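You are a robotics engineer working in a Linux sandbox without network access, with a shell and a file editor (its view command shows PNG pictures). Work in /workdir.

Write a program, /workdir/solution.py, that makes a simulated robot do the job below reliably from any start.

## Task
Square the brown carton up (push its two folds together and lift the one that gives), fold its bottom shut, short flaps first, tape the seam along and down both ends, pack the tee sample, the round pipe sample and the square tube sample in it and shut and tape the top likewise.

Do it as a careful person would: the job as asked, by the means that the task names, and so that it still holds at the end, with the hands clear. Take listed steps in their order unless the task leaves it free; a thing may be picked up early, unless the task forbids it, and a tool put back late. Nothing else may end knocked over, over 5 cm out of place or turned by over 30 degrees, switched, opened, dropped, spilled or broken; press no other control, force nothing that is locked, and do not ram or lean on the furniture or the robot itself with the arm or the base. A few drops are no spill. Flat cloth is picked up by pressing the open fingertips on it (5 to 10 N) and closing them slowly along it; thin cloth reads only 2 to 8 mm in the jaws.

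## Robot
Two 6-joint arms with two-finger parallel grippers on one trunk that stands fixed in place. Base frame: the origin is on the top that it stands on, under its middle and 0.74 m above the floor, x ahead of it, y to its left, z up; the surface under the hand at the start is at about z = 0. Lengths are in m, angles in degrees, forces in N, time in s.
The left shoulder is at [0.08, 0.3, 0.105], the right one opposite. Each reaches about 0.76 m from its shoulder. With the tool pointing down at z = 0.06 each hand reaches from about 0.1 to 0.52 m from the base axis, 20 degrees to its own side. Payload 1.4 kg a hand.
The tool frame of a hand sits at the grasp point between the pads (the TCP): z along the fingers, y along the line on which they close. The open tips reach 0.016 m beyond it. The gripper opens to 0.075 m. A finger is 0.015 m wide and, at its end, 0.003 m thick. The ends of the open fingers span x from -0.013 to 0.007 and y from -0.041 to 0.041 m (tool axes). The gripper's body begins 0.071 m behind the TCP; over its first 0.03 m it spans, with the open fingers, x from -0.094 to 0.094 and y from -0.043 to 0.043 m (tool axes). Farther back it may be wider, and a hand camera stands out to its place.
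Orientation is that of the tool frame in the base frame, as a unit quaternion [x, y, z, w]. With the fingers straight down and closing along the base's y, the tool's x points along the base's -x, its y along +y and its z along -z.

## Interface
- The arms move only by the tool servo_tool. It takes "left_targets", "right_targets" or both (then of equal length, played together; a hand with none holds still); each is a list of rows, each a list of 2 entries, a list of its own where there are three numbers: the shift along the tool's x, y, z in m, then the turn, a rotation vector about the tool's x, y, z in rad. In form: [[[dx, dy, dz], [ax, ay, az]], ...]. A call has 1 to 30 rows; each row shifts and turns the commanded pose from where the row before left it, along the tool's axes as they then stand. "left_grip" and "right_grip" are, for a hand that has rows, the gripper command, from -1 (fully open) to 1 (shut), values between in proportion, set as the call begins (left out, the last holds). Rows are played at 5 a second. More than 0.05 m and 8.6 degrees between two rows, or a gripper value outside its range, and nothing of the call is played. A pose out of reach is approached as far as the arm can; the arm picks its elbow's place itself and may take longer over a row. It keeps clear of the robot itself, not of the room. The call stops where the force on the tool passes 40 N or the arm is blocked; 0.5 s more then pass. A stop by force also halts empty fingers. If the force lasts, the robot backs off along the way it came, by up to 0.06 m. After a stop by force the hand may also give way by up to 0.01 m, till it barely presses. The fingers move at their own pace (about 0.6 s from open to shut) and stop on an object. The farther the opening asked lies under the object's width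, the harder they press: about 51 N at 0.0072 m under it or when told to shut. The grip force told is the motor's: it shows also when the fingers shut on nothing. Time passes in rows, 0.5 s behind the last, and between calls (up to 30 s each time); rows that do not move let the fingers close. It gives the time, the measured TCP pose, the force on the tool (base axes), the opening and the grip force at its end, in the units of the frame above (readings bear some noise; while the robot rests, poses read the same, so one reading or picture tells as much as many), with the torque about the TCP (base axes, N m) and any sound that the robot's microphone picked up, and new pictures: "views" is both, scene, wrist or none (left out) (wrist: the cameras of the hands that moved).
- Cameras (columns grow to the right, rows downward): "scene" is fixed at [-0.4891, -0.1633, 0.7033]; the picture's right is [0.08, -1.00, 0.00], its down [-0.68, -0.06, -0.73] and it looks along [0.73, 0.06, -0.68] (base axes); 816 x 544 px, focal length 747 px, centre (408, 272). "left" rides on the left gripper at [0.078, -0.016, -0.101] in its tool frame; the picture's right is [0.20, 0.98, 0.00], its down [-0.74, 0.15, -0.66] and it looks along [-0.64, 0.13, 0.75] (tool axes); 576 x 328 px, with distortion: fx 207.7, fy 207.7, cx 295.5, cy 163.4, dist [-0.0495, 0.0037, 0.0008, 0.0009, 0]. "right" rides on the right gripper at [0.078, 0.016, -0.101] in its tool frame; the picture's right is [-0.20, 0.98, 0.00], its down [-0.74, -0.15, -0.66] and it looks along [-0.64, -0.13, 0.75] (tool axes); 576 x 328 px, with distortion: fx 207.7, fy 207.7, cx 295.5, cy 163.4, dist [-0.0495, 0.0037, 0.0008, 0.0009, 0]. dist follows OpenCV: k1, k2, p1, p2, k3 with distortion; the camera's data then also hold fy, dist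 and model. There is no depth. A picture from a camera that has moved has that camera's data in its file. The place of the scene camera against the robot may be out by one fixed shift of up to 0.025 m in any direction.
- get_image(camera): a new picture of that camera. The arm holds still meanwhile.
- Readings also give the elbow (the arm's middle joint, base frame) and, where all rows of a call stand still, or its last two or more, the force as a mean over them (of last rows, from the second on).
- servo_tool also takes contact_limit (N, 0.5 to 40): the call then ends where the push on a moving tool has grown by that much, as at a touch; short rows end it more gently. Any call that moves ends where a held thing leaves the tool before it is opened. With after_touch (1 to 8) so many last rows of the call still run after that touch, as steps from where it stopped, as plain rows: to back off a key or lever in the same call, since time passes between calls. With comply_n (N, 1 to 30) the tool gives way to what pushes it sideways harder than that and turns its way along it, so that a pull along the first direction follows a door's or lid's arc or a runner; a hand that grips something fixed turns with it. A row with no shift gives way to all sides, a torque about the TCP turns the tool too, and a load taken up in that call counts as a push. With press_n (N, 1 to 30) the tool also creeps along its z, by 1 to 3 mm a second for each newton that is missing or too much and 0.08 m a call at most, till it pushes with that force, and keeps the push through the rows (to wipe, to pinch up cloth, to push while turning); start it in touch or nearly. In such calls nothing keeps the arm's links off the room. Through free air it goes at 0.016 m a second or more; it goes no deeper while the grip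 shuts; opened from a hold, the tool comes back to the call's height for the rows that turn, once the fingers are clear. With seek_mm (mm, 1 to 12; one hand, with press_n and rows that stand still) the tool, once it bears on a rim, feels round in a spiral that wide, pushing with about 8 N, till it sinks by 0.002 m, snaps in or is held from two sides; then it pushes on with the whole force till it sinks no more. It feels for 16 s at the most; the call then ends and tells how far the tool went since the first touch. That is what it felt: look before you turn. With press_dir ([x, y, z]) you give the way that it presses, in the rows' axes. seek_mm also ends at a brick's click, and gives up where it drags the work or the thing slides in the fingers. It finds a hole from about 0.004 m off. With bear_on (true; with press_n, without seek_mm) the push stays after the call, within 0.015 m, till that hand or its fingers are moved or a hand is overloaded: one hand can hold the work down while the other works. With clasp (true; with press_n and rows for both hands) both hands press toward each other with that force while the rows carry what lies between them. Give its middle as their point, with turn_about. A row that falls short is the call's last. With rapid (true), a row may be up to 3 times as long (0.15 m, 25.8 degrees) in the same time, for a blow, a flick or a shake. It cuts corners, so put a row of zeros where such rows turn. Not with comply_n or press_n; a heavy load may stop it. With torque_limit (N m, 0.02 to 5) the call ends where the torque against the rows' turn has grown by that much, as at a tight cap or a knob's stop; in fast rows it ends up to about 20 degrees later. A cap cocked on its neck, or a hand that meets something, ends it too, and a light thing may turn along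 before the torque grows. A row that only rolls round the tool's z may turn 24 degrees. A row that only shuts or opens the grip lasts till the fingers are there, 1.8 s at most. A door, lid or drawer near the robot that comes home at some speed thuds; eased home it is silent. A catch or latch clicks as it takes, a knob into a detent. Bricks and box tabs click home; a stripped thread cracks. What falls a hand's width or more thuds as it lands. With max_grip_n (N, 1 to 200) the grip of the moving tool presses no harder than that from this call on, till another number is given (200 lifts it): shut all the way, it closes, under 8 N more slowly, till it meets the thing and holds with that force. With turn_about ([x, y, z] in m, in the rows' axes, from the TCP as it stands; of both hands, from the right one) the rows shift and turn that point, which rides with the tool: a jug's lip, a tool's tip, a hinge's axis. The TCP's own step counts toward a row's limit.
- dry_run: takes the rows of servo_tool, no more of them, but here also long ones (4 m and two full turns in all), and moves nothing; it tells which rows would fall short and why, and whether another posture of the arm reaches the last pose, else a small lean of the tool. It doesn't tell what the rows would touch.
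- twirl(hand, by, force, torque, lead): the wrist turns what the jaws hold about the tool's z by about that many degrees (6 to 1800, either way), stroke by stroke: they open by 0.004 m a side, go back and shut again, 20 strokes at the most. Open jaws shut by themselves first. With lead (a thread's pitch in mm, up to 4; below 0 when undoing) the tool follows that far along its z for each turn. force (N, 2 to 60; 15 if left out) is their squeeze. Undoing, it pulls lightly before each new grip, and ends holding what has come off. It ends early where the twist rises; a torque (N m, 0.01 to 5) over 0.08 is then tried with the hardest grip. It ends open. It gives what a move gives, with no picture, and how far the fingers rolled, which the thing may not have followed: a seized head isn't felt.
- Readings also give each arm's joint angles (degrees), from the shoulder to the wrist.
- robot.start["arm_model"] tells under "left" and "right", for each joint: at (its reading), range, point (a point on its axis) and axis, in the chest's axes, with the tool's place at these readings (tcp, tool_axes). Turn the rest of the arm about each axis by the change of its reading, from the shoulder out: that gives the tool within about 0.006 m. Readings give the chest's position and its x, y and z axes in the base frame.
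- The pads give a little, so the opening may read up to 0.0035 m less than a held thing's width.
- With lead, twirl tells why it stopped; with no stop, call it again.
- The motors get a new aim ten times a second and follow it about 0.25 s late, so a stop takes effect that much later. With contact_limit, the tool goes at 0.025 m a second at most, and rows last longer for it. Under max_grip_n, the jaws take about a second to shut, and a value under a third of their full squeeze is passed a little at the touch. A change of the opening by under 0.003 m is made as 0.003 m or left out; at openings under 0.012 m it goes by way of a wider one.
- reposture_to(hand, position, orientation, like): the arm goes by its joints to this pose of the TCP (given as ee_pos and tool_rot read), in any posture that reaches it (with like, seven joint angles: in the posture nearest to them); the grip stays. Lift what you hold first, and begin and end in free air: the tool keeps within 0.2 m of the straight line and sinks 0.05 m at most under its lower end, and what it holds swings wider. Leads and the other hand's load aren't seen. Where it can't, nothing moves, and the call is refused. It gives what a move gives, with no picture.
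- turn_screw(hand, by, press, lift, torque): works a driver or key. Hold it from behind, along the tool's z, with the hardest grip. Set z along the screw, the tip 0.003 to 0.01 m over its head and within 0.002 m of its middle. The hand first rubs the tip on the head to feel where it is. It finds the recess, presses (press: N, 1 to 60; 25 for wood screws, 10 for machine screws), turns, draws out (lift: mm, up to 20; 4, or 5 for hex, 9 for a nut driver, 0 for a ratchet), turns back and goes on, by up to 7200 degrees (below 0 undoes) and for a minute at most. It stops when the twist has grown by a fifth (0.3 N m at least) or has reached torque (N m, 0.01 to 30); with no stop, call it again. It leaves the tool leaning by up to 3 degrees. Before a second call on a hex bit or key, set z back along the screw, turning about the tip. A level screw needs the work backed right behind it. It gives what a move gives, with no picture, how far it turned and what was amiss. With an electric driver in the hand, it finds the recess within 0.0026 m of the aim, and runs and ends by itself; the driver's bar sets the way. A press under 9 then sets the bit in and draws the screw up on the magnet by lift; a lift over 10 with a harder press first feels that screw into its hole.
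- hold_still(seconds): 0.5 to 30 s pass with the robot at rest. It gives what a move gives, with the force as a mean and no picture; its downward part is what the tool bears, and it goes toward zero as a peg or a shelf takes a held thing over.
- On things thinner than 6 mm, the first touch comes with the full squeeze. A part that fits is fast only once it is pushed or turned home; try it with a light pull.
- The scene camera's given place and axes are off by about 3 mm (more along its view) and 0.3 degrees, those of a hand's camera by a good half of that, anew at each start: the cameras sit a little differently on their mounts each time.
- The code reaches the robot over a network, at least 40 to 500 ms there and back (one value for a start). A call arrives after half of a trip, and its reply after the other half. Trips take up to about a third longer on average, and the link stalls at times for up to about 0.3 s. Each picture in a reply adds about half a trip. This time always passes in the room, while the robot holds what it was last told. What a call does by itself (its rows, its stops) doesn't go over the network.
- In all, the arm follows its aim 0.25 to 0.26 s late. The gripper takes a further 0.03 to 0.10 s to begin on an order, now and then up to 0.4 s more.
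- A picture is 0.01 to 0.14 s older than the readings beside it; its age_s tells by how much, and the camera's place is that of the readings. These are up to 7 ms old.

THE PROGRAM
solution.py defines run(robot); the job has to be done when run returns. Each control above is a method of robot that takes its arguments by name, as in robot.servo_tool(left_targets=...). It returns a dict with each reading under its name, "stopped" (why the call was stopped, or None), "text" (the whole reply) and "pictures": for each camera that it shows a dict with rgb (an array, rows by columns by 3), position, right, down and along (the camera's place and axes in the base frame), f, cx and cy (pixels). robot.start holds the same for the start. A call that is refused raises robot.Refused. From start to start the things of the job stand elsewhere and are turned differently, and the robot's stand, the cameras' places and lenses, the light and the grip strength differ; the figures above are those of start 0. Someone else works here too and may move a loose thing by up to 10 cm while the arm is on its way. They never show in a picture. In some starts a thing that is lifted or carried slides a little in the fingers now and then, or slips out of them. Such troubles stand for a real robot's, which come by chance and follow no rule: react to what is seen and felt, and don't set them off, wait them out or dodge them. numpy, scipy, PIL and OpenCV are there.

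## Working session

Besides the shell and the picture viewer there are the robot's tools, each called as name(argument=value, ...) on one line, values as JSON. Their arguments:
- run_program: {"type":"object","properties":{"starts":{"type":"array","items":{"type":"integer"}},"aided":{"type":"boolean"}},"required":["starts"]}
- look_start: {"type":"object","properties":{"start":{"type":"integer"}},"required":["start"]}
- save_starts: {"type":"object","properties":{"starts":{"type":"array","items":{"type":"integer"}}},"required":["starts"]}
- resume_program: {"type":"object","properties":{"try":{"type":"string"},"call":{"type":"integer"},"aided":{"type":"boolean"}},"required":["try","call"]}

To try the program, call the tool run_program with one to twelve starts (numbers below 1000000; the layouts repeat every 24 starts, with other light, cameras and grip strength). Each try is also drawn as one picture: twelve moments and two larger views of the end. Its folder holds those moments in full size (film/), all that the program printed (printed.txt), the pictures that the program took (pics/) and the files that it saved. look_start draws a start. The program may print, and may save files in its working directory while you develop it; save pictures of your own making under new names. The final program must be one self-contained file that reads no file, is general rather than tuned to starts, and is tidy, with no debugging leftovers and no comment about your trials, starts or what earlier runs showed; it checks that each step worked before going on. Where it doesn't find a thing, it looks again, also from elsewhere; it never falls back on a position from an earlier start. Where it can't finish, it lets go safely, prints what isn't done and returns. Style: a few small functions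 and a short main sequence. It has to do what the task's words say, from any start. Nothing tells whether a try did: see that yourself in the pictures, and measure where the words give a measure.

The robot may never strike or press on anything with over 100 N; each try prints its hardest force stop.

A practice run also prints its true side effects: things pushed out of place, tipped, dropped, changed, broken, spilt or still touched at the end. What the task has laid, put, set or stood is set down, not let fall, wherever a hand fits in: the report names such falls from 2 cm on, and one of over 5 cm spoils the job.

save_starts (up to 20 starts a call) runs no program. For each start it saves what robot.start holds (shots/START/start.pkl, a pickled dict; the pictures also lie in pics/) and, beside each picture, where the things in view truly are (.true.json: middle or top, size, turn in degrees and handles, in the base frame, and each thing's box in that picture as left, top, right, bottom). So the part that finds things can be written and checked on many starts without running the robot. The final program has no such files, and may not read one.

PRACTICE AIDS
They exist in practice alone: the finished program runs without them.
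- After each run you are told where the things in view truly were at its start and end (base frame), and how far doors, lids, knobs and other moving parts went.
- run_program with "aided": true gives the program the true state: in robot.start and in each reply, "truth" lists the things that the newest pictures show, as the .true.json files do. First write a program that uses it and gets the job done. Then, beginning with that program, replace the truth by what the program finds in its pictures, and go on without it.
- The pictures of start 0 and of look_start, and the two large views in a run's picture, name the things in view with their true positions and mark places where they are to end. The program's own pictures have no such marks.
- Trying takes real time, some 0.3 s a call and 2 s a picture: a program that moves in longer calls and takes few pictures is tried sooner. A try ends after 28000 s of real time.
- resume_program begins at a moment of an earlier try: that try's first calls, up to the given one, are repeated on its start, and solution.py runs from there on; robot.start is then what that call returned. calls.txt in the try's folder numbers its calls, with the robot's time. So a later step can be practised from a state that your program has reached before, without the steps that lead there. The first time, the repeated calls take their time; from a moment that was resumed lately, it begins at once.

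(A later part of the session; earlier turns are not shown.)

```bash
cd /workdir; cat src/a_geo.py src/b_see.py
```

```text
"""Square a flat carton up, shut and tape its bottom, pack three samples, shut and tape its top."""
import cv2
import numpy as np
from scipy.linalg import block_diag
from scipy.spatial.transform import Rotation

rad, deg, norm = np.radians, np.degrees, np.linalg.norm


class Trouble(Exception):
    """A step did not work."""


# ---------------------------------------------------------------- geometry (m, degrees, 4x4 poses)

def V(*a):
    return np.stack(np.broadcast_arrays(*a), -1).astype(float)


def unit(v):
    return np.asarray(v, float) / norm(v)


def wrap(a, period=360):
    return (a + period / 2) % period - period / 2


def turn(axis, angle):
    i, j = (axis + 1) % 3, (axis + 2) % 3
    M = np.zeros(np.shape(angle) + (3, 3))
    M[..., axis, axis] = 1
    M[..., i, i] = M[..., j, j] = np.cos(rad(angle))
    M[..., j, i] = np.sin(rad(angle))
    M[..., i, j] = -M[..., j, i]
    return M


def rx(a):
    return turn(0, a)


def ry(a):
    return turn(1, a)


def rz(a):
    return turn(2, a)


def rot(v):
    return Rotation.from_rotvec(v).as_matrix()


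def rotvec(M):
    return Rotation.from_matrix(M).as_rotvec()


def T(p=(0, 0, 0), axes=np.eye(3)):
    M = np.zeros(np.broadcast_shapes(np.shape(p)[:-1], np.shape(axes)[:-2]) + (4, 4))
    M[..., :3, :3], M[..., :3, 3], M[..., 3, 3] = axes, p, 1
    return M


def inv(M):
    return np.linalg.inv(M)


def xf(M, P):
    """Points P, given in the frame (or frames) M, in the outer frame."""
    P = np.asarray(P, float)
    return P @ np.swapaxes(M[..., :3, :3], -1, -2) + (M[..., None, :3, 3] if P.ndim > 1 else M[..., :3, 3])


def shift(M, d):
    return T(d) @ M


def frame(z, x):
    z = unit(z)
    x = unit(np.asarray(x, float) - z * (z @ np.asarray(x, float)))
    return np.stack([x, np.cross(z, x), z], 1)


def flat(x, y, yaw, z=0):
    return T(V(x, y, z), rz(yaw))


def yaw_of(M):
    return deg(np.arctan2(M[1, 0], M[0, 0]))


def lerp(A, B, t):
    return T(A[:3, 3] + (B[:3, 3] - A[:3, 3]) * t, A[:3, :3] @ rot(rotvec(A[:3, :3].T @ B[:3, :3]) * t))


def dist(A, B):
    return norm(A[:3, 3] - B[:3, 3]), deg(norm(rotvec(A[:3, :3].T @ B[:3, :3])))


def line(A, B, step=.03, angle=7):
    d, a = dist(A, B)
    n = max(1, int(np.ceil(max(d / step, a / angle))))
    return [lerp(A, B, (i + 1) / n) for i in range(n)]


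def to_segment(P, A, B):
    d = (B - A)[..., None, :]
    P = P - A[..., None, :]
    t = np.clip((P * d).sum(-1) / (d * d).sum(-1), 0, 1)
    return norm(P - t[..., None] * d, axis=-1)


def solid(M, normals, offsets):
    """A convex obstacle: its outward normals and their offsets."""
    N = np.asarray(normals, float) @ M[:3, :3].T
    return N, np.asarray(offsets, float) + N @ M[:3, 3]


def box(M, lo, hi):
    return solid(M, np.vstack([np.eye(3), -np.eye(3)]), np.r_[hi, -np.asarray(lo)])


def outside(P, radii, solids):
    """How far the balls P stay outside the solids."""
    gaps = [((P @ N.T - d).max(-1) - radii).min(-1) for N, d in solids]
    return np.min(gaps + [np.ones(P.shape[:-2])], 0)


def grid(*axes):
    return np.array(np.meshgrid(*axes), float).reshape(len(axes), -1).T


def optimise(score, middle, span, step, count):
    """The numbers within the span around the middle for which score(*numbers) is highest."""
    rng = np.random.default_rng(0)
    tries = middle + np.vstack([0 * span, rng.uniform(-1, 1, (count, len(span))) * span])
    for size in (.8, .5, .3, .15, 0):
        best = tries[np.argsort(-score(*tries.T))[:30]]
        tries = np.vstack([best, np.repeat(best, 12, 0) + rng.normal(size=(12 * len(best), len(span))) * step * size])
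        tries = np.clip(tries, middle - span, middle + span)
    return tries[0]


def choose(room, usual, span, enough=.025):
    """Numbers near the usual ones for which room(*numbers) is enough, or else as large as can be."""
    usual, span = V(*usual), V(*span)
    return optimise(lambda *x: np.minimum(room(*x), enough) - .008 * norm((V(*x) - usual) / span, axis=-1),
                    usual, span, span / 3, 800)


# ---------------------------------------------------------------- the arms

L, R = 'left', 'right'
OTHER = {L: R, R: L}
BUILT = {L: V(.06, .3, .105), R: V(.06, -.3, .105)}
BASE = dict(BUILT)                              # where the arms stand by the latest pictures
LO = {L: V(-173, -88, 2, -88, -88, -118), R: V(-148, -88, 2, -88, -88, -118)}
HI = {L: V(148, 118, 175, 88, 88, 118), R: V(173, 118, 175, 88, 88, 118)}
UPPER, FORE, BEND, LINK = .264, np.hypot(.245, .06), deg(np.arctan2(.06, .245)), .074
FLANGE, REACH = ry(90), V(.044, 0, .1663)
SLACK = V(.42, .45, .9, .95, .75, .85)          # how far friction leaves each joint behind its aim
STIFF = V(80, 80, 80, 10, 10, 10)               # N m per rad
LEAD = V(3, 3, 3, 12, 12, 6)                    # the most by which a joint's aim is corrected
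END = V(.002, 0, .016)                          # the end of the shut fingers
TIP = T(-END)
X, Y, Z = np.eye(3)


def pointing(head, pitch, roll=0):
    """Axes of a tool that points toward head and down by pitch; unrolled, its camera is underneath."""
    return rz(head) @ ry(pitch) @ rx(roll) @ FLANGE


def tip(S, p, *angles):
    """The tool pose that has the fingers' end at p, pointing so, in the frame S."""
    return S @ T(p, pointing(*angles)) @ TIP


def chain(h, q):
    """Tool pose and shoulder, elbow and the two wrist points, for one or many sets of joint angles."""
    q1, q2, q3, q4, q5, q6 = np.moveaxis(q, -1, 0)
    A = rz(q1)
    B = A @ ry(q2 + q3 + q4 - 90)
    s = BASE[h] + A[..., 0] * .02
    e = s + (A @ ry(q2))[..., 2] * UPPER
    w = e + (A @ ry(q2 + q3 - BEND))[..., 2] * FORE
    c = w + B[..., 0] * LINK
    axes = B @ rz(-q5) @ rx(q6) @ FLANGE
    return T(c + axes @ REACH, axes), s, e, w, c


def fk(h, q):
    return chain(h, np.asarray(q, float))[0]


def ik(h, M):
    """Joint angles for one or many tool poses, and how far they stay within the limits."""
    M = np.asarray(M)
    c = M[..., :3, 3] - M[..., :3, :3] @ REACH - BASE[h]
    q1 = deg(np.arctan2(c[..., 1], c[..., 0]))
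    A = rz(-q1) @ M[..., :3, :3] @ FLANGE.T
    q5 = -deg(np.arcsin(np.clip(A[..., 1, 0], -1, 1)))
    pitch = wrap(deg(np.arctan2(-A[..., 2, 0], A[..., 0, 0])) - 60) + 60
    A = rz(q5) @ ry(-pitch) @ A
    out = np.hypot(c[..., 0], c[..., 1]) - .02 - LINK * np.cos(rad(pitch))
    up = c[..., 2] + LINK * np.sin(rad(pitch))
    span = np.hypot(out, up)
    g = np.arccos(np.clip((span ** 2 - UPPER ** 2 - FORE ** 2) / (2 * UPPER * FORE), -1, 1))
    q2 = deg(np.arctan2(out, up) - np.arctan2(FORE * np.sin(g), UPPER + FORE * np.cos(g)))
    q3 = deg(g) + BEND
    q = np.stack([q1, q2, q3, pitch + 90 - q2 - q3, q5, deg(np.arctan2(A[..., 2, 1], A[..., 1, 1]))], -1)
    return q, np.minimum(np.minimum(q - LO[h], HI[h] - q).min(-1), (UPPER + FORE - span) * 1000)


def jacobian(h, q):
    M, s, e, w, c = chain(h, q)
    side = rz(q[0])[:, 1]
    axes = np.array([Z, side, side, side, np.cross(side, unit(c - w)), M[:3, 2]])
    return np.hstack([np.cross(axes, M[:3, 3] - [BASE[h], s, e, w, c, c]), axes]).T


def joint_line(h, a, b):
    """Tool poses along a straight line of the joints."""
    probe = fk(h, np.linspace(a, b, 21))
    n = 20 * max(max(d / .04, t / 7.5) for d, t in map(dist, probe, probe[1:]))
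    return list(fk(h, np.linspace(a, b, int(n) + 3))[1:])


def hand_balls(h, gap):
    """Centres and radii of balls that fill the hand, the two fingertips first."""
    g, k = gap / 2, .016 if h == R else -.016
    half = [(0, g, .004, .011), (-.018, g + .005, -.04, .026), (-.06, .025, -.074, .035)]
    return np.array([(x, y * side, z, r) for x, y, z, r in half for side in (1, -1)]
                    + [(.08, k, -.11, .024), (.03, 0, -.1, .02), (-.044, 0, -.14, .04)])


def arm_balls(h, q, hand):
    """Centres and radii of balls that fill the hand (first) and the arm, with shoulder and elbow."""
    M, s, e, w, c = chain(h, q)
    links = [c, w] + [e + (w - e) * t for t in np.arange(0, 1, .17)] + [s + (e - s) * t for t in (.2, .45, .7)]
    P = np.concatenate([xf(M, hand[:, :3]), np.stack(links, -2)], -2)
    return P, np.r_[hand[:, 3], .042, .042, [.035] * 9], s, e


def stand():
    """Ends and radii of the camera post and of the feet of the arms."""
    return {'foot': (0 * Z, .055 * Z, .048), 'pole': (.1 * Z, V(-.195, 0, .6), .035),
            **{h: (p - .105 * Z, p - .015 * Z, .065) for h, p in BASE.items()}}


def off_stand(P, radii):
    return {k: to_segment(P, a, b) - r - radii for k, (a, b, r) in stand().items()}

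# ---------------------------------------------------------------- seeing

BENCH, CARD, ORANGE, RED, GREEN, PLAIN = range(6)

# How far the readings may be off: for each arm its joints, its foot and its camera, then the scene camera's pose.
DOUBT = V(*[.6, .7, 1.1, 3, 2.2, 3, .002, .002, .005, .002, .002, .003] * 2, .013, .013, .013, .3, .3, .3)
SLOT = {L: 0, R: 12, 'scene': 24}


def white_balance(picture):
    """Gains that give the bench its usual blue, and how much of the bench the picture shows."""
    r, g, b = np.log(cv2.GaussianBlur(np.float32(picture['rgb']), (0, 0), 1.5) + 6).reshape(-1, 3).T
    bench = (r - b < min(np.percentile(r - b, 6) + .15, -.1)) & (r - b > -.75)
    if bench.mean() < .02:
        return 0, np.ones(3)
    return bench.mean(), np.exp(V(-.2 - np.median((r - g)[bench]), 0, .17 - np.median((b - g)[bench])))


class View:
    """A picture, sorted into colours, with what of the robot stands in it."""

    def __init__(self, name, picture, tint, hand=None, joints=None):
        self.name, self.lens, self.hand, self.joints = name, picture, hand, joints
        axes = np.stack([picture[k] for k in ('right', 'down', 'along')], 1)
        self.read = self.pose = T(picture['position'], Rotation.from_matrix(axes).as_matrix())
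        self.rgb = np.float32(picture['rgb'] * tint)
        r, g, b = np.log(cv2.GaussianBlur(self.rgb, (0, 0), .8) + 6).transpose(2, 0, 1)
        self.colour = np.select([np.minimum(g - r, g - b) > .25, r - b < -.19, r - g > .7, r - b > .9, r - b > .27],
                                [GREEN, BENCH, RED, ORANGE, CARD], PLAIN).astype(np.uint8)
        self.robot = np.full(r.shape, 9, np.float32)

    def camera(self, fix):
        """Where the camera truly is, if the readings are off by fix."""
        own = fix[SLOT[self.name]:]
        if self.name == 'scene':
            return shift(self.read, own[:3]) @ T(axes=rot(rad(own[3:6])))
        hand = shift(fk(self.name, self.joints + own[:6]), BUILT[self.name] + own[6:9] - BASE[self.name])
        return hand @ inv(self.hand) @ self.read @ T(own[9:12])

    def mask(self, balls, gap):
        """Notes how far off the robot is in each pixel; a hand's own fingers count as 0."""
        eye, A = self.pose[:3, 3], rad(np.arange(0, 360, 30))
        for *centre, radius in sorted(balls.tolist(), key=lambda ball: -norm(ball[:3] - eye)):
            if xf(inv(self.pose), centre)[2] > radius:
                ring = xf(T(centre, frame(centre - eye, self.pose[:3, 0])), V(np.cos(A), np.sin(A), 0) * radius)
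                cv2.fillConvexPoly(self.robot, np.int32(self.pixels(ring)), norm(centre - eye) - radius / 2)
        for part in hand_hulls(gap) if self.name in BASE else ():
            corners = cv2.convexHull(np.int32(self.pixels(xf(self.hand, part), self.read)))
            cv2.polylines(cv2.fillConvexPoly(self.robot, corners, 0), [corners], True, 0, 9)

    def pixels(self, P, pose=None):
        P, lens = xf(inv(self.pose if pose is None else pose), P), self.lens
        x, y = np.moveaxis(np.clip(P[..., :2] / np.maximum(P[..., 2:], 1e-4), -2.2, 2.2), -1, 0)
        k1, k2, p1, p2, k3 = lens.get('dist', np.zeros(5))
        s = x * x + y * y
        k = 1 + s * (k1 + s * (k2 + s * k3))
        x, y = x * k + 2 * p1 * x * y + p2 * (s + 2 * x * x), y * k + p1 * (s + 2 * y * y) + 2 * p2 * x * y
        return np.stack([lens['f'] * x + lens['cx'] - .5, lens.get('fy', lens['f']) * y + lens['cy'] - .5], -1)

    def at(self, image, uv, beyond=0):
        u, v = np.moveaxis(np.int32(np.round(uv)), -1, 0)
        within = (u >= 0) & (u < image.shape[1]) & (v >= 0) & (v < image.shape[0])
        return np.where(within, image[v * within, u * within], beyond)

    def hidden(self, P):
        """Which points lie outside the picture or behind the robot."""
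        return self.at(self.robot, self.pixels(P)) < norm(P - self.pose[:3, 3], axis=-1)


def hand_hulls(gap):
    g = gap / 2
    finger = np.array([(.007, g, .016), (-.003, g + .003, .016), (.007, g + .008, -.008), (.007, g, -.07),
                       (.007, g + .028, -.05), (-.06, g + .028, -.055), (-.06, g, -.055), (-.06, g + .028, -.08)])
    return finger, finger * (1, -1, 1), grid((-.09, -.005), (-.044, .044), (-.068, -.11))


class Shape:
    """A prism of one colour, with points along its edges."""

    def __init__(self, outline, z0, z1, colour, step):
        A, self.colour = np.array(outline, float), colour
        B = np.roll(A, -1, 0)
        out = (B - A)[:, ::-1] * (1, -1) / norm(B - A, axis=1)[:, None]
        self.normals = np.vstack([np.c_[out, np.zeros(len(A))], Z, -Z])
        self.offsets = np.r_[(out * A).sum(1), z1, -z0]
        edges = [(V(*a, z), V(*b, z)) for a, b in zip(A, B) for z in (z0, z1)] + [(V(*a, z0), V(*a, z1)) for a in A]
        marks = [(a + (b - a) * (i + .5) / n, unit(b - a))
                 for a, b in edges for n in [round(norm(b - a) / step + .1)] for i in range(n)]
        self.points, self.ways = np.swapaxes(marks, 0, 1)

    def depth(self, M, eye, rays):
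        """After what part of their length the rays enter the shape at the pose M."""
        room = self.offsets - self.normals @ xf(inv(M), eye)
        slope = rays @ M[:3, :3] @ self.normals.T + 1e-12
        enter = np.where(slope < 0, room / slope, 0).max(-1)
        return np.where(enter < np.where(slope > 0, room / slope, np.inf).min(-1), enter, np.inf)


def block(lo, hi, colour, step=.012):
    return Shape([lo[:2], (hi[0], lo[1]), hi[:2], (lo[0], hi[1])], lo[2], hi[2], colour, step)


def drum(x, y, radius, z0, z1, colour, sides=24):
    A = rad(np.arange(sides) * 360 / sides)
    return Shape(np.c_[x + radius * np.cos(A), y + radius * np.sin(A)], z0, z1, colour, 7 * radius / sides)


def marks(shapes, poses):
    return np.concatenate([xf(M, s.points) for s, M in zip(shapes, np.moveaxis(poses, -3, 0))], -2)


def cast(shapes, poses, eye, P):
    """Colour of the first shape on the way from the eye through each point (-1: none), and how far off it is."""
    depth = np.array([s.depth(M, eye, P - eye) for s, M in zip(shapes, poses)])
    first = depth.min(0)
    return np.where(first < np.inf, V(*[s.colour for s in shapes])[depth.argmin(0)], -1), first


def outline(view, shapes, poses):
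    """The marks that lie on a visible border of colours: numbers, inner colours and outward ways in the picture."""
    P, eye = marks(shapes, poses), view.pose[:3, 3]
    ways = np.concatenate([s.ways @ M[:3, :3].T for s, M in zip(shapes, poses)])
    mine = np.concatenate([[s.colour] * len(s.points) for s in shapes])
    side = np.cross(P - eye, ways)
    side *= (norm(P - eye, axis=1) / view.lens['f'] / (norm(side, axis=1) + 1e-9))[:, None]
    colour, depth = cast(shapes, poses, eye, P + V(-3, -.2, .2, 3)[:, None, None] * side)
    same, here = colour == mine, abs(depth - 1) < .008 / norm(P - eye, axis=1)
    sign = (same[0] & same[1] & here[1] & ~same[2] & ~same[3]) * 1 - (same[3] & same[2] & here[2] & ~same[1] & ~same[0])
    keep = np.flatnonzero(sign)
    keep = keep[~view.hidden(P[keep])]
    uv = view.pixels(P[keep])
    along = view.pixels(P[keep] + ways[keep] * 1e-3) - uv
    out = along[:, ::-1] * (1, -1) / (norm(along, axis=1)[:, None] + 1e-9)
    out *= np.sign(((view.pixels(P[keep] + side[keep] * sign[keep, None]) - uv) * out).sum(1))[:, None]
    return keep, mine[keep], uv, out


def borders(view, uv, out, mine, reach):
    """How far along the outward ways the colours end, and where they clearly do."""
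    t = np.arange(-reach - 5, reach + 6)
    spots = uv[:, None] + t[:, None] * out[:, None]
    inside = (view.at(view.colour, spots, 99) == mine[:, None]) * 1.
    inside[view.at(view.robot, spots) == 0] = .5
    step = sum(np.roll(inside, k, 1) - np.roll(inside, -k, 1) for k in (1, 2, 3, 4))[:, 5:-5]
    i = (step - abs(t[5:-5]) / reach).argmax(1)
    spots = np.float32(uv[:, None] + (t[5 + i, None] + np.arange(-3, 4))[..., None] * out[:, None])
    rgb = cv2.remap(view.rgb, spots, None, cv2.INTER_LINEAR)
    rgb = rgb - .7 * rgb.mean(-1, keepdims=True)
    drop = (rgb[:, 0] - rgb[:, -1])[:, None]
    share = np.clip(((rgb - rgb[:, -1:]) * drop).sum(-1) / ((drop * drop).sum(-1) + 1), 0, 1)
    return t[5 + i] + share.sum(1) - 3.2, step.max(1) >= 3


def refine(views, shapes, place, x, spread, slack=.02):
    """Fits the numbers x, known to within their spread (a covariance), to the outlines in the views.

    place(x) gives the poses of the shapes and of the cameras. Gives x, its spread and the share of outline met."""
    prior, start, x = inv(spread), x, x.copy()
    for stage in np.geomspace(slack, .0015, int(3 * np.log(slack / .0015))):
        poses, cameras = place(x)
        found = []
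        for view, view.pose in zip(views, cameras):
            keep, mine, uv, out = outline(view, shapes, poses)
            if len(keep):
                reach = int(4 + stage * view.lens['f'] / norm(poses[0][:3, 3] - view.pose[:3, 3]))
                off, clear = borders(view, uv, out, mine, reach)
                found.append((view, keep, out, (uv * out).sum(1) + off, clear, reach))
        if not found:
            return start, spread, 0

        def misses(x):
            poses, cameras = place(x)
            P = marks(shapes, poses)
            return np.concatenate([(view.pixels(P[keep], cameras[views.index(view)]) * out).sum(1) - seen
                                   for view, keep, out, seen, _, _ in found])

        clear = np.concatenate([f[4] for f in found])
        width = np.concatenate([np.full(len(f[1]), f[5] / 2 - .8) for f in found])
        miss, steps = misses(x), np.sqrt(np.diag(spread)) * 1e-3
        J = np.array([(misses(x + d) - miss) / d.max() for d in np.diag(steps)]).T
        change = np.zeros(len(x))
        for _ in range(6):
            weight = clear / (1 + ((miss + J @ change) / width) ** 2) ** 2 / 4
            known = J.T @ (J * weight[:, None]) + prior
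            change = -np.linalg.solve(known, J.T @ (weight * miss) + prior @ (x - start))
        x += change
    return x, inv(known), (clear & (abs(miss + J @ change) < 2)).sum() / (len(miss) + 10)


def suit(views, probes, poses):
    """How well the colours in the views suit a thing at each of the poses. A probe is points and a score per colour."""
    total = np.zeros(len(poses))
    for view in views:
        for points, scores in probes:
            P = xf(poses, points)
            uv = view.pixels(P)
            free = view.at(view.robot, uv) > norm(P - view.pose[:3, 3], axis=-1)
            total += (V(*scores)[view.at(view.colour, uv)] * free).mean(1)
    return total
```

```bash
cd /workdir; cat src/c_bot.py
```

```text
# ---------------------------------------------------------------- moving

class Bot:
    """Moves the two soft arms, allowing for their friction, their misreadings and the forces that they are to exert."""

    def __init__(self, robot):
        self.robot, self.now = robot, robot.start
        BASE.update(BUILT)
        self.fix, self.tints, ties = 0 * DOUBT, {}, np.diag(DOUBT)
        for h in BASE:                                   # the misreadings cancel where the hands begin
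            i = SLOT[h]
            ties[i + 6:i + 9, i:i + 6] = -jacobian(h, self.read_joints(h))[:3] * rad(DOUBT[i:i + 6])
        self.doubt = ties @ ties.T
        self.sent = {h: self.reading(h) for h in BASE}   # as commanded
        self.goal = {h: self.pose(h) for h in BASE}      # as meant
        self.side = {h: np.zeros(6) for h in BASE}       # which way each joint went last
        self.bias = {h: np.zeros(6) for h in BASE}
        self.push = {h: [] for h in BASE}                # (force, its point in the tool frame)
        self.load = {h: np.zeros((0, 4)) for h in BASE}  # balls that fill what the hand holds
        self.solids = {}

    def call(self, control, **args):
        try:
            reply = getattr(self.robot, control)(**args)
        except self.robot.Refused as why:
            raise Trouble(f'refused: {why}')
        if control != 'get_image':
            self.now = reply
        return reply

    def reading(self, h):
        return T(self.now[h + '_ee_pos'], Rotation.from_quat(self.now[h + '_tool_rot']).as_matrix())

    def offsets(self, h):
        return self.fix[SLOT[h]:][:6]

    def read_joints(self, h):
        return ik(h, shift(self.reading(h), BASE[h] - BUILT[h]))[0]

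    def joints(self, h):
        return self.read_joints(h) + self.offsets(h)

    def pose(self, h):
        return fk(h, self.joints(h))

    def gap(self, h):
        return self.now[h + '_finger_gap']

    def view(self, name, picture):
        self.tints[name] = max(self.tints.get(name, (-1, 1)), white_balance(picture), key=lambda tint: tint[0])
        arm = (self.reading(name), self.read_joints(name)) if name in BASE else ()
        view = View(name, picture, self.tints[name][1], *arm)
        view.pose = view.camera(self.fix)
        balls = [[(*p, r + .006) for p in np.linspace(a, b, 16)] for a, b, r in stand().values()]
        balls.append([(-.2, 0, .64, .09)])
        for h in BASE:
            P, r, _, _ = self.balls(h, self.joints(h))
            balls.append(np.c_[P, r + .012][np.r_[9:len(r) - 11, -9:0] if h == name else slice(None)])
        view.mask(np.vstack(balls), self.gap(name) if name in BASE else 0)
        return view

    def look(self, *cameras):
        return [self.view(c, self.call('get_image', camera=c)['pictures'][c]) for c in cameras or SLOT]

    def align(self, views):
        for view in views:
            view.pose = view.camera(self.fix)

    def correct(self, fix, doubt):
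        """Takes over a better guess at the misreadings."""
        for h in BASE:
            q = ik(h, self.goal[h])[0] + fix[SLOT[h]:][:6] - self.offsets(h)
            BASE[h] = BUILT[h] + fix[SLOT[h] + 6:][:3]
            self.goal[h] = fk(h, q)
        self.fix, self.doubt = fix, doubt + np.diag(DOUBT ** 2) * .001

    def aims(self, h, path):
        """What to command so that the hand follows the path and exerts its push."""
        joints, margin = ik(h, [self.goal[h]] + path)
        if margin[1:].min() < -2:
            raise Trouble(f'the {h} hand cannot reach there')
        aims = []
        for M, before, q in zip(path, joints, joints[1:]):
            self.side[h] = np.clip(self.side[h] + (q - before) / .2, -1, 1)
            wrench = sum((np.r_[F, np.cross(M[:3, :3] @ p, F)] for F, p in self.push[h]), np.zeros(6))
            lead = SLACK * self.side[h] + self.bias[h] + deg(jacobian(h, q).T @ wrench / STIFF)
            aims.append(shift(fk(h, np.clip(q + lead - self.offsets(h), LO[h], HI[h])), BUILT[h] - BASE[h]))
        self.goal[h] = path[-1]
        return aims

    def play(self, paths, grips=(), **options):
        """Plays a list of poses for one hand or both."""
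        n = max(map(len, paths.values()))
        aims = {h: self.aims(h, list(p) + [p[-1]] * (n - len(p))) for h, p in paths.items()}
        poses = {h: [self.sent[h]] for h in paths}
        for i in range(n):
            k = max(len(line(poses[h][-1], aims[h][i], .048, 8.3)) for h in paths)
            for h, done in poses.items():
                done += [lerp(done[-1], aims[h][i], (j + 1) / k) for j in range(k)]
        for i in range(0, len(poses[h]) - 1, 30):
            args = {h + '_grip': g for h, g in dict(grips).items()}
            for h, all_poses in poses.items():
                part = np.array(all_poses[i:i + 31])
                args[h + '_targets'] = [[D[:3, 3].tolist(), rotvec(D[:3, :3]).tolist()]
                                        for D in inv(part[:-1]) @ part[1:]]
                self.sent[h] = part[-1]
            reply = self.call('servo_tool', **args, **options)
            if reply['stopped'] or 'approached as far' in reply['text']:
                for h in paths:
                    self.resume(h)
                raise Trouble(f"a move was stopped: {reply['stopped']}")

    def resume(self, h):
        """Starts afresh from where the hand is, after a call that ended early."""
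        self.relax(h)
        self.sent[h], self.goal[h] = self.reading(h), self.pose(h)
        self.call('reposture_to', hand=h, position=self.now[h + '_ee_pos'], orientation=self.now[h + '_tool_rot'])

    def move(self, h, goal, step=.03, wait=0, grip=None, **options):
        self.play({h: line(self.goal[h], goal, step) + [goal] * wait}, {} if grip is None else {h: grip}, **options)

    def moves(self, goals, step=.03):
        self.play({h: line(self.goal[h], goal, step) for h, goal in goals.items()})

    def nudge(self, h, d, step=.03, **options):
        self.move(h, shift(self.goal[h], d), step, **options)

    def hold(self, rows=3):
        """Both hands stay, with whatever push they have been given."""
        self.play({h: [self.goal[h]] * rows for h in BASE})

    def grip(self, h, value, **options):
        self.move(h, self.goal[h], wait=3, grip=value, **options)

    def press(self, h, force, at=END):
        self.push[h] = [(force, at)]
        self.move(h, self.goal[h], wait=2)

    def lag(self, h):
        return ik(h, self.goal[h])[0] - self.joints(h)

    def settle(self, *hands):
        """Takes out what is left between the goals and the readings."""
        for _ in range(3):
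            hands = [h for h in hands if (V(*dist(self.pose(h), self.goal[h])) > (.0012, 1)).any()]
            for h in hands:
                off = abs(self.lag(h)) > .12
                self.side[h][off] = np.sign(self.lag(h)[off])
                self.bias[h][off] += .8 * self.lag(h)[off]
            if hands:
                self.play({h: [self.goal[h]] for h in hands})

    def steer(self, paths, grips=(), **options):
        """Plays the paths against some load, and makes up in later moves for what the hands trail."""
        self.play(paths, grips, **options)
        for h in paths:
            self.bias[h] = np.clip(self.bias[h] + .7 * self.lag(h), -LEAD, LEAD)

    def follow(self, paths, within=.005, tries=4):
        """Steers along the paths and keeps pushing till the hands have got to their ends."""
        for _ in range(tries):
            self.steer(paths)
            if all(dist(self.pose(h), self.goal[h])[0] < within for h in paths):
                return True
            paths = {h: [self.goal[h]] for h in paths}
        return False

    def relax(self, *hands):
        for h in hands:
            self.push[h], self.bias[h] = [], np.zeros(6)

    def touch(self, h, goal, early=.008, far=.02):
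        """Creeps to the goal and on until something holds the hand back; gives the pose there."""
        way = unit(goal[:3, 3] - self.goal[h][:3, 3])
        self.move(h, shift(goal, -way * early), .008)
        least = np.inf
        for _ in range(int((early + far) / .004) + 1):
            lag = (self.goal[h] - self.pose(h))[:3, 3] @ way
            least = min(least, lag)
            if lag - least > .005:
                break
            self.nudge(h, way * .004, .002)
        return self.pose(h)

    def balls(self, h, q, gap=None):
        return arm_balls(h, q, np.vstack([hand_balls(h, self.gap(h) if gap is None else gap), self.load[h]]))

    def obstacles(self, skip=()):
        return [part for name, parts in self.solids.items() if name not in skip for part in parts]

    def room(self, h, q, skip=(), gap=None, more=(), other=None, tips=0):
        """How much room the arm has at one or many sets of joint angles; tips is added to that of the fingertips."""
        P, r, s, e = self.balls(h, q, gap)
        fixed = off_stand(P, r)
        own = np.minimum(fixed.pop(h), to_segment(P, s, e) - .039 - r)[..., :-11]
        gaps = [g.min(-1) for g in fixed.values()] + [own.min(-1) - .005]
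        if 'arm' not in skip:
            Q, t, _, _ = self.balls(OTHER[h], ik(OTHER[h], self.goal[OTHER[h]] if other is None else other)[0], gap)
            gaps.append((norm(P[..., None, :] - Q[..., None, :, :], axis=-1) - r[:, None] - t).min((-1, -2)) - .015)
        r[:2] -= tips
        return np.min(gaps + [outside(P, r, self.obstacles(skip) + list(more)), (P[..., 2] - r).min(-1) + .008], 0)

    def fit(self, h, poses, skip=(), gap=0, more=(), other=None):
        """How well the arm fits at all of these tool poses, fingertips touching: above 0 where it does."""
        q, margin = ik(h, np.stack(np.broadcast_arrays(*poses), -3))
        return np.minimum((margin - 3) / 400, self.room(h, q, skip, gap, more, other, .03)).min(-1)

    def route(self, h, a, z):
        """Joint angles to pass on a free way from a to z."""
        ends = [(self.room(h, q), fk(h, q)[:3, 3]) for q in (a, z)]

        def free(u, v, need):
            q = np.linspace(u, v, 30)
            M, _, _, _, c = chain(h, q)
            for room, p in ends:
                need = np.minimum(need, room - .003 + .2 * norm(M[..., :3, 3] - p, axis=-1))
            outward = ((c - BASE[h]) * rz(q[..., 0])[..., 0]).sum(-1)
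            return ((self.room(h, q) > need) & (outward > .05) & (q[..., 2] > 20)).all(0)

        if free(a, z, .03):
            return [z]
        rng, weight = np.random.default_rng(0), V(1.5, 1.5, 1, .6, .5, .4)
        for need, spread in ((.035, .8), (.03, 1.3), (.022, 1), (.015, 1.5), (.008, 1)):
            via = a + (z - a) * rng.choice([0, .3, .5, .7, 1], (1500, 1))
            via += (rng.normal(size=via.shape) * 22 + V(0, -12, -6, 0, 0, 0)) * spread * rng.uniform(.2, 1, (1500, 1))
            via = np.clip(via, LO[h] + 8, HI[h] - 8)
            via = via[self.room(h, via) > need][:250]
            first, last = via[free(via * 0 + a, via, need)], via[free(via, via * 0 + z, need)]
            u, v = np.repeat(first, len(last), 0), np.tile(last, (len(first), 1))
            cost = sum(norm(d * weight, axis=-1) for d in (u - a, v - u, z - v))
            for batch in np.array_split(np.argsort(cost)[:600], 6) if len(cost) > 5 else ():
                good = batch[free(u[batch], v[batch], need)]
                if len(good):
                    return [u[good[0]], v[good[0]], z]
        raise Trouble(f'no free way for the {h} hand')

    def travel(self, h, goal, grip=None, **options):
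        """Goes to the goal by a way that keeps clear of everything known."""
        a, (z, margin) = ik(h, self.goal[h])[0], ik(h, goal)
        if margin < 0:
            raise Trouble(f'the {h} hand cannot reach there')
        way = [a] + self.route(h, a, z)
        self.bias[h] *= 0
        path = [M for u, v in zip(way, way[1:]) for M in joint_line(h, u, v)]
        self.play({h: path + [goal]}, {} if grip is None else {h: grip}, **options)

    def peer(self, h, target, way, distance=.3, roll=0):
        """Brings the hand's camera to look at the target, about along the way."""
        k = .016 if h == R else -.016

        def pose(head, pitch, roll, d):
            A = pointing(head, pitch, roll)
            ray = A @ unit((-.45, -k * 8, .88))
            return T(target - ray * d[..., None] - A @ V(.078, k, -.101), A), ray

        def room(*x):
            M, ray = pose(*x)
            q = ik(h, M)[0]
            compact = np.minimum(q[:, 2] - 35, 150 - q[:, 2]) / 400
            out = norm((xf(M, -REACH) - BASE[h])[:, :2], axis=-1) - .08
            return np.min([self.fit(h, [M], gap=None), compact, out, 0 * out + .05], 0) + .05 * (ray @ unit(way) - 1)

        x = choose(room, (deg(np.arctan2(*(target - BASE[h])[1::-1])), 60, roll, distance), (120, 70, 120, .1), .05)
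        self.travel(h, pose(*x)[0], grip=1 if not len(self.load[h]) else None)
```

```bash
cd /workdir; cat src/d_things.py src/e_survey.py
```

```text
# ---------------------------------------------------------------- the things

LONG, SHORT, FLAP, WALL = .11, .075, .075, .004     # half sides within the carton, a flap's length, the card
HINGE = V(.0465, .0505, .0465, .0505)               # from the middle of the walls to the hinge of each flap


class Thing:
    """Something on the bench at x (place, turn and what else may vary), with shapes, their poses and colour probes.

    A probe is a set of points with a score each for bench, card, orange, red, green and plain."""
    spread, parts = V(.02, .02, 8), T()[None]

    def __init__(self, *x):
        self.x = V(*x)

    @property
    def pose(self):
        return flat(*self.x[:3])

    def poses(self, x):
        return np.broadcast_to(flat(*x) @ self.parts, (len(self.shapes), 4, 4))

    def solids(self):
        return [solid(M, s.normals, s.offsets) for s, M in zip(self.shapes, self.poses(self.x))]


class Leaflet(Thing):
    name, parts = 'leaflet', T([(0, -.0965, 0), (0, 0, 0)], rx(V(-26.8, 0)))
    shapes = [block((-.21, 0, 0), (.21, .001, .297), PLAIN, .02),
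              block((-.21, -.096, 0), (.21, .096, .001), PLAIN, .02)]
    probes = [(xf(parts[0], grid(np.linspace(-.2, .2, 9), [0], np.linspace(.008, .285, 7))), (-2, .5, .5, 0, -1, .5)),
              (xf(parts[0], grid([-.15, -.05, .05, .15], [0], [.05, .07, .17, .19])), (-1, .8, .8, 0, -1, -.4)),
              (xf(parts[0], grid(np.linspace(-.2, .2, 9), [0], [.008])), (-1, -.5, -1, -1, -1, .4)),
              (grid(np.linspace(-.24, .24, 11), [-.112], [0]), (.7, .3, 0, 0, 0, -.7)),
              (grid([-.235, .235], [-.1, -.08], [0]), (.5, .2, 0, 0, 0, -.5))]


class Gun(Thing):
    name = 'tape gun'
    shapes = [drum(.038, .01, .053, .005, .053, ORANGE), drum(.038, .01, .037, .005, .055, RED),
              block((-.153, -.028, .015), (-.028, -.006, .043), RED, .008)]
    probes = [(grid(np.linspace(-.145, -.04, 8), [-.017], [.035]), (-.5, -.5, 0, 1, -.5, -.3)),
              (grid([.02, .056], [-.008, .028], [.055]), (-.3, -.3, 0, .6, -.3, -.2)),
              (rz(np.arange(0, 360, 45))[:, :, 0] * .045 + (.038, .01, .052), (-.4, 0, .6, 0, -.4, -.2))]

    def solids(self):
        return [box(self.pose, (-.154, -.03, 0), (0, 0, .045)), box(self.pose, (-.02, -.063, 0), (.154, .063, .058))]


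class Carton(Thing):
    """x goes on with the angle of its walls and those of its upper flaps. It lies as long as its height is 0."""
    name, height, lower = 'carton', 0, np.zeros(4)
    spread = V(.02, .02, 8, 1, 1, 1, 1, 1)
    shapes = ([block((0, -w, -h), (WALL, w, h), CARD) for w, h in zip((SHORT, LONG) * 2, HINGE)]
              + [block((-WALL / 2, WALL - w, 0), (WALL / 2, w - WALL, FLAP), CARD) for w in (SHORT, LONG) * 4])

    def poses(self, x):
        """Poses of the walls (facing +x, +y, -x, -y), their upper flaps and their lower flaps."""
        side = rz(-x[3])[:, 0] * SHORT
        middle = T(Z * self.height) if self.height else T(ry(-x[3])[:, 0] * SHORT + Z * WALL, rx(-90))
        walls = flat(*x[:3]) @ middle @ T([X * LONG, -side, -X * LONG, side], rz(V(90 - x[3], 90, 270 - x[3], 270)))
        return np.concatenate([walls] + [walls @ T(axes=rx(a)) @ T(V(WALL / 2, 0, HINGE), ry(-bent))
                                         for a, bent in ((0, x[4:]), (180, self.lower))])

    @property
    def probes(self):
        P = marks(self.shapes, self.poses(np.r_[0, 0, 0, self.x[3:]]))
        middle, half = (P.max(0) + P.min(0)) / 2, (P.max(0) - P.min(0)) / 2
        rim = grid(*[np.linspace(-1, 1, 7)] * 2, [0])
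        return [(middle + (P[::len(P) // 70] - middle) * .9, (-1.5, 1, 1, 0, -.5, -.5)),
                (rim[abs(rim).max(1) == 1] * (half + .012) + middle * (1, 1, 0), (.3, -.3, 0, 0, 0, 0))]


class Sample(Thing):
    """A grey piece of metal; half is half its size, and width is what the jaws hold of it."""
    spread = V(.015, .015, 15)

    @property
    def probes(self):
        ring = grid(*[np.linspace(-1, 1, 5)] * 2, [0])
        P = marks(self.shapes, self.poses(np.zeros(3)))
        return [(P[::3] * .8 + Z * .003, (-1, -1, -1, -1, -1, 1)),
                (ring[abs(ring).max(1) == 1] * (self.half + .007), (.5, 0, 0, 0, 0, -.5))]

    def solids(self):
        return [box(self.pose, self.half * (-1, -1, 0), self.half * (1, 1, 2))]


class Tee(Sample):
    name, half, width = 'tee sample', V(.04, .024, .018), .005
    shapes = [block((-.04, -.024, 0), (.04, .024, .005), PLAIN, .006),
              block((-.04, -.0025, 0), (.04, .0025, .036), PLAIN, .006)]


class Pipe(Sample):
    name, half, width = 'round pipe sample', V(.024, .024, .019), .048
    shapes = [drum(0, 0, .024, 0, .038, PLAIN)]


class Tube(Sample):
    name, half, width = 'square tube sample', V(.045, .015, .015), .03
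    shapes = [block((-.045, -.015, 0), (.045, .015, .03), PLAIN, .006)]


def locate(b, thing, views, x, slack):
    """Fits the thing's numbers and the robot's misreadings together; gives the share of outline met first."""
    n = len(x)
    x, spread, share = refine(views, thing.shapes, lambda x: (thing.poses(x[:n]), [v.camera(x[n:]) for v in views]),
                              np.r_[x, b.fix], block_diag(np.diag(thing.spread ** 2), b.doubt), slack)
    return share, x[:n], x[n:], spread[n:, n:]


def seek(b, thing, views, span, slack):
    """The best fit for the thing within the span around where it was last."""
    fit = locate(b, thing, views, thing.x, slack)
    if fit[0] > .7:
        return fit
    b.align(views)
    span, step, probes = V(*span), np.minimum(V(*span) / 4, (.025, .025, 12)), thing.probes
    x = optimise(lambda *x: suit(views, probes, flat(*x)), thing.x[:3], span, step, int(np.prod(1 + 2 * span / step)))
    return max(fit, locate(b, thing, views, np.r_[x, thing.x[3:]], slack), key=lambda fit: fit[0])


def find(b, thing, views, span=(.13, .13, 30), slack=.02):
    """Tells whether the views show the thing, and if so notes where it is."""
    thing.share, x, fix, doubt = seek(b, thing, views, span, slack)
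    if thing.share > .3:
        thing.x = x
        b.solids[thing.name] = thing.solids()
    if thing.share > .7:
        b.correct(fix, doubt)
    return thing.share > .3


# ---------------------------------------------------------------- getting to know the bench

CELLS = grid(np.arange(-.2, 1, .005), np.arange(-1, .6, .005), [0]).reshape(-1, 240, 3)


class Job(Bot):
    """The robot together with what it knows of the things."""

    def __init__(self, robot):
        super().__init__(robot)
        self.leaflet, self.gun = Leaflet(.45, -.05, -60), Gun(.35, -.4, 0)
        self.carton, self.samples = Carton(.2, -.1, -70, 2, 0, 0, 0, 0), {}
        self.bare = np.zeros(CELLS.shape[:2], bool)      # the cells that were seen as bare bench


def glance(b, h, target, slant=.6, distance=.3, roll=0):
    """A picture of the target, from above and from the arm's own side."""
    b.peer(h, target, unit((target - BASE[h]) * (1, 1, 0)) * slant - Z, distance, roll)
    return b.look(h)


def chart(b, views):
    """Notes where the bench is bare, and takes its far edge behind the leaflet for a wall."""
    b.align(views)
    b.bare = np.any([(v.at(v.colour, v.pixels(CELLS)) == BENCH) & ~v.hidden(CELLS) for v in views], 0)
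    broad = cv2.morphologyEx(np.uint8(b.bare), cv2.MORPH_OPEN, np.ones((9, 9))) > 0
    if broad.any():
        normals = rz(b.leaflet.x[2] + np.arange(-25, 26))[:, :, 1]
        far = np.percentile(CELLS[broad] @ normals.T, 99.8, axis=0)
        i = np.argmin(far - normals @ b.leaflet.pose[:3, 3])
        b.solids['wall'] = [solid(T(), [-normals[i]], [-far[i] - .04])]


def small_things(b):
    """Places of gaps in the bare bench that are as large as a sample and belong to nothing known."""
    A = np.float32(b.bare)
    score = cv2.blur(A, (23, 23)) - 1.5 * cv2.blur(A, (5, 5)) - .5 * cv2.blur(A, (11, 11))
    score[outside(CELLS[..., None, :] + Z * .002, .015, b.obstacles(['clutter'])) < 0] = 0
    score[np.min(list(off_stand(CELLS, .04).values()), 0) < 0] = 0
    places = []
    while score.max() > .25 and len(places) < 8:
        places.append(CELLS.reshape(-1, 3)[score.argmax()])
        score[norm(CELLS - places[-1], axis=-1) < .065] = 0
    return places


def identify(b, p, views):
    """Notes the thing at p as the sample that it looks like, or as something else to keep clear of."""
    kinds = [kind(*p[:2], 0) for kind in (Tee, Pipe, Tube)]
    for kind in kinds:
        kind.share, kind.x, _, _ = seek(b, kind, views, (.04, .04, 90), .006)
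    print('ID', I(p*1000), [(round(float(k.share),2), I(k.x*MM)) for k in kinds])
    sample = max(kinds, key=lambda kind: kind.share)
    if sample.share > max(.45, getattr(b.samples.get(sample.name), 'share', 0)):
        b.samples[sample.name], b.solids[sample.name] = sample, sample.solids()
    else:
        b.solids.setdefault('others', []).append(box(T(p), (-.03, -.03, 0), (.03, .03, .03)))


def find_samples(b, views):
    """Looks closely at each small thing on the bench, till the three samples are known."""
    tried = []
    for spot in ((.6, -.25), (.45, -.55), (.65, -.45), (.35, -.15), (.25, -.6)):
        views = views + glance(b, R, V(*spot, 0), .5)
        chart(b, views)
        for p in small_things(b):
            if len(b.samples) < 3 and all(norm(p - q) > .04 for q in tried):
                tried.append(p)
                near = glance(b, R, p, .5, .22) + views[-1:]
                identify(b, p, near)
        if len(b.samples) == 3:
            return


def survey(b):
    """Finds the things, and from their pictures learns how far the robot's readings are off."""
    views = [b.view(*item) for item in b.robot.start['pictures'].items()]
    find(b, b.leaflet, views, (.3, .45, 90), .03)
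    chart(b, views)
    b.solids['clutter'] = [solid(T(), [Z], [.06])] + [(N, d + .02) for N, d in b.leaflet.solids()]
    for h in BASE:
        b.travel(h, fk(h, np.r_[b.joints(h)[0], -22, 88, 75, 0, 0]))
    views += glance(b, L, V(.2, 0, 0)) + glance(b, R, V(.3, -.25, 0), .2) + b.look('scene')
    find(b, b.carton, views, (.3, .35, 90), .1)
    find(b, b.leaflet, views, (.1, .1, 20), .03)
    middle = xf(b.carton.pose, X * .075)
    for slant, roll in ((.8, -70), (.5, 70)):
        views += glance(b, L, middle, slant, .3, roll) + glance(b, R, middle + X * .08, slant - .3, .3, roll)
    views += glance(b, R, V(.4, -.5, 0))
    find(b, b.carton, views[6:], (.3, .35, 90), .04)
    find(b, b.gun, views, (.35, .4, 180))
    find(b, b.leaflet, views[3:], (.1, .1, 20))
    find_samples(b, views)
    del b.solids['clutter']
```

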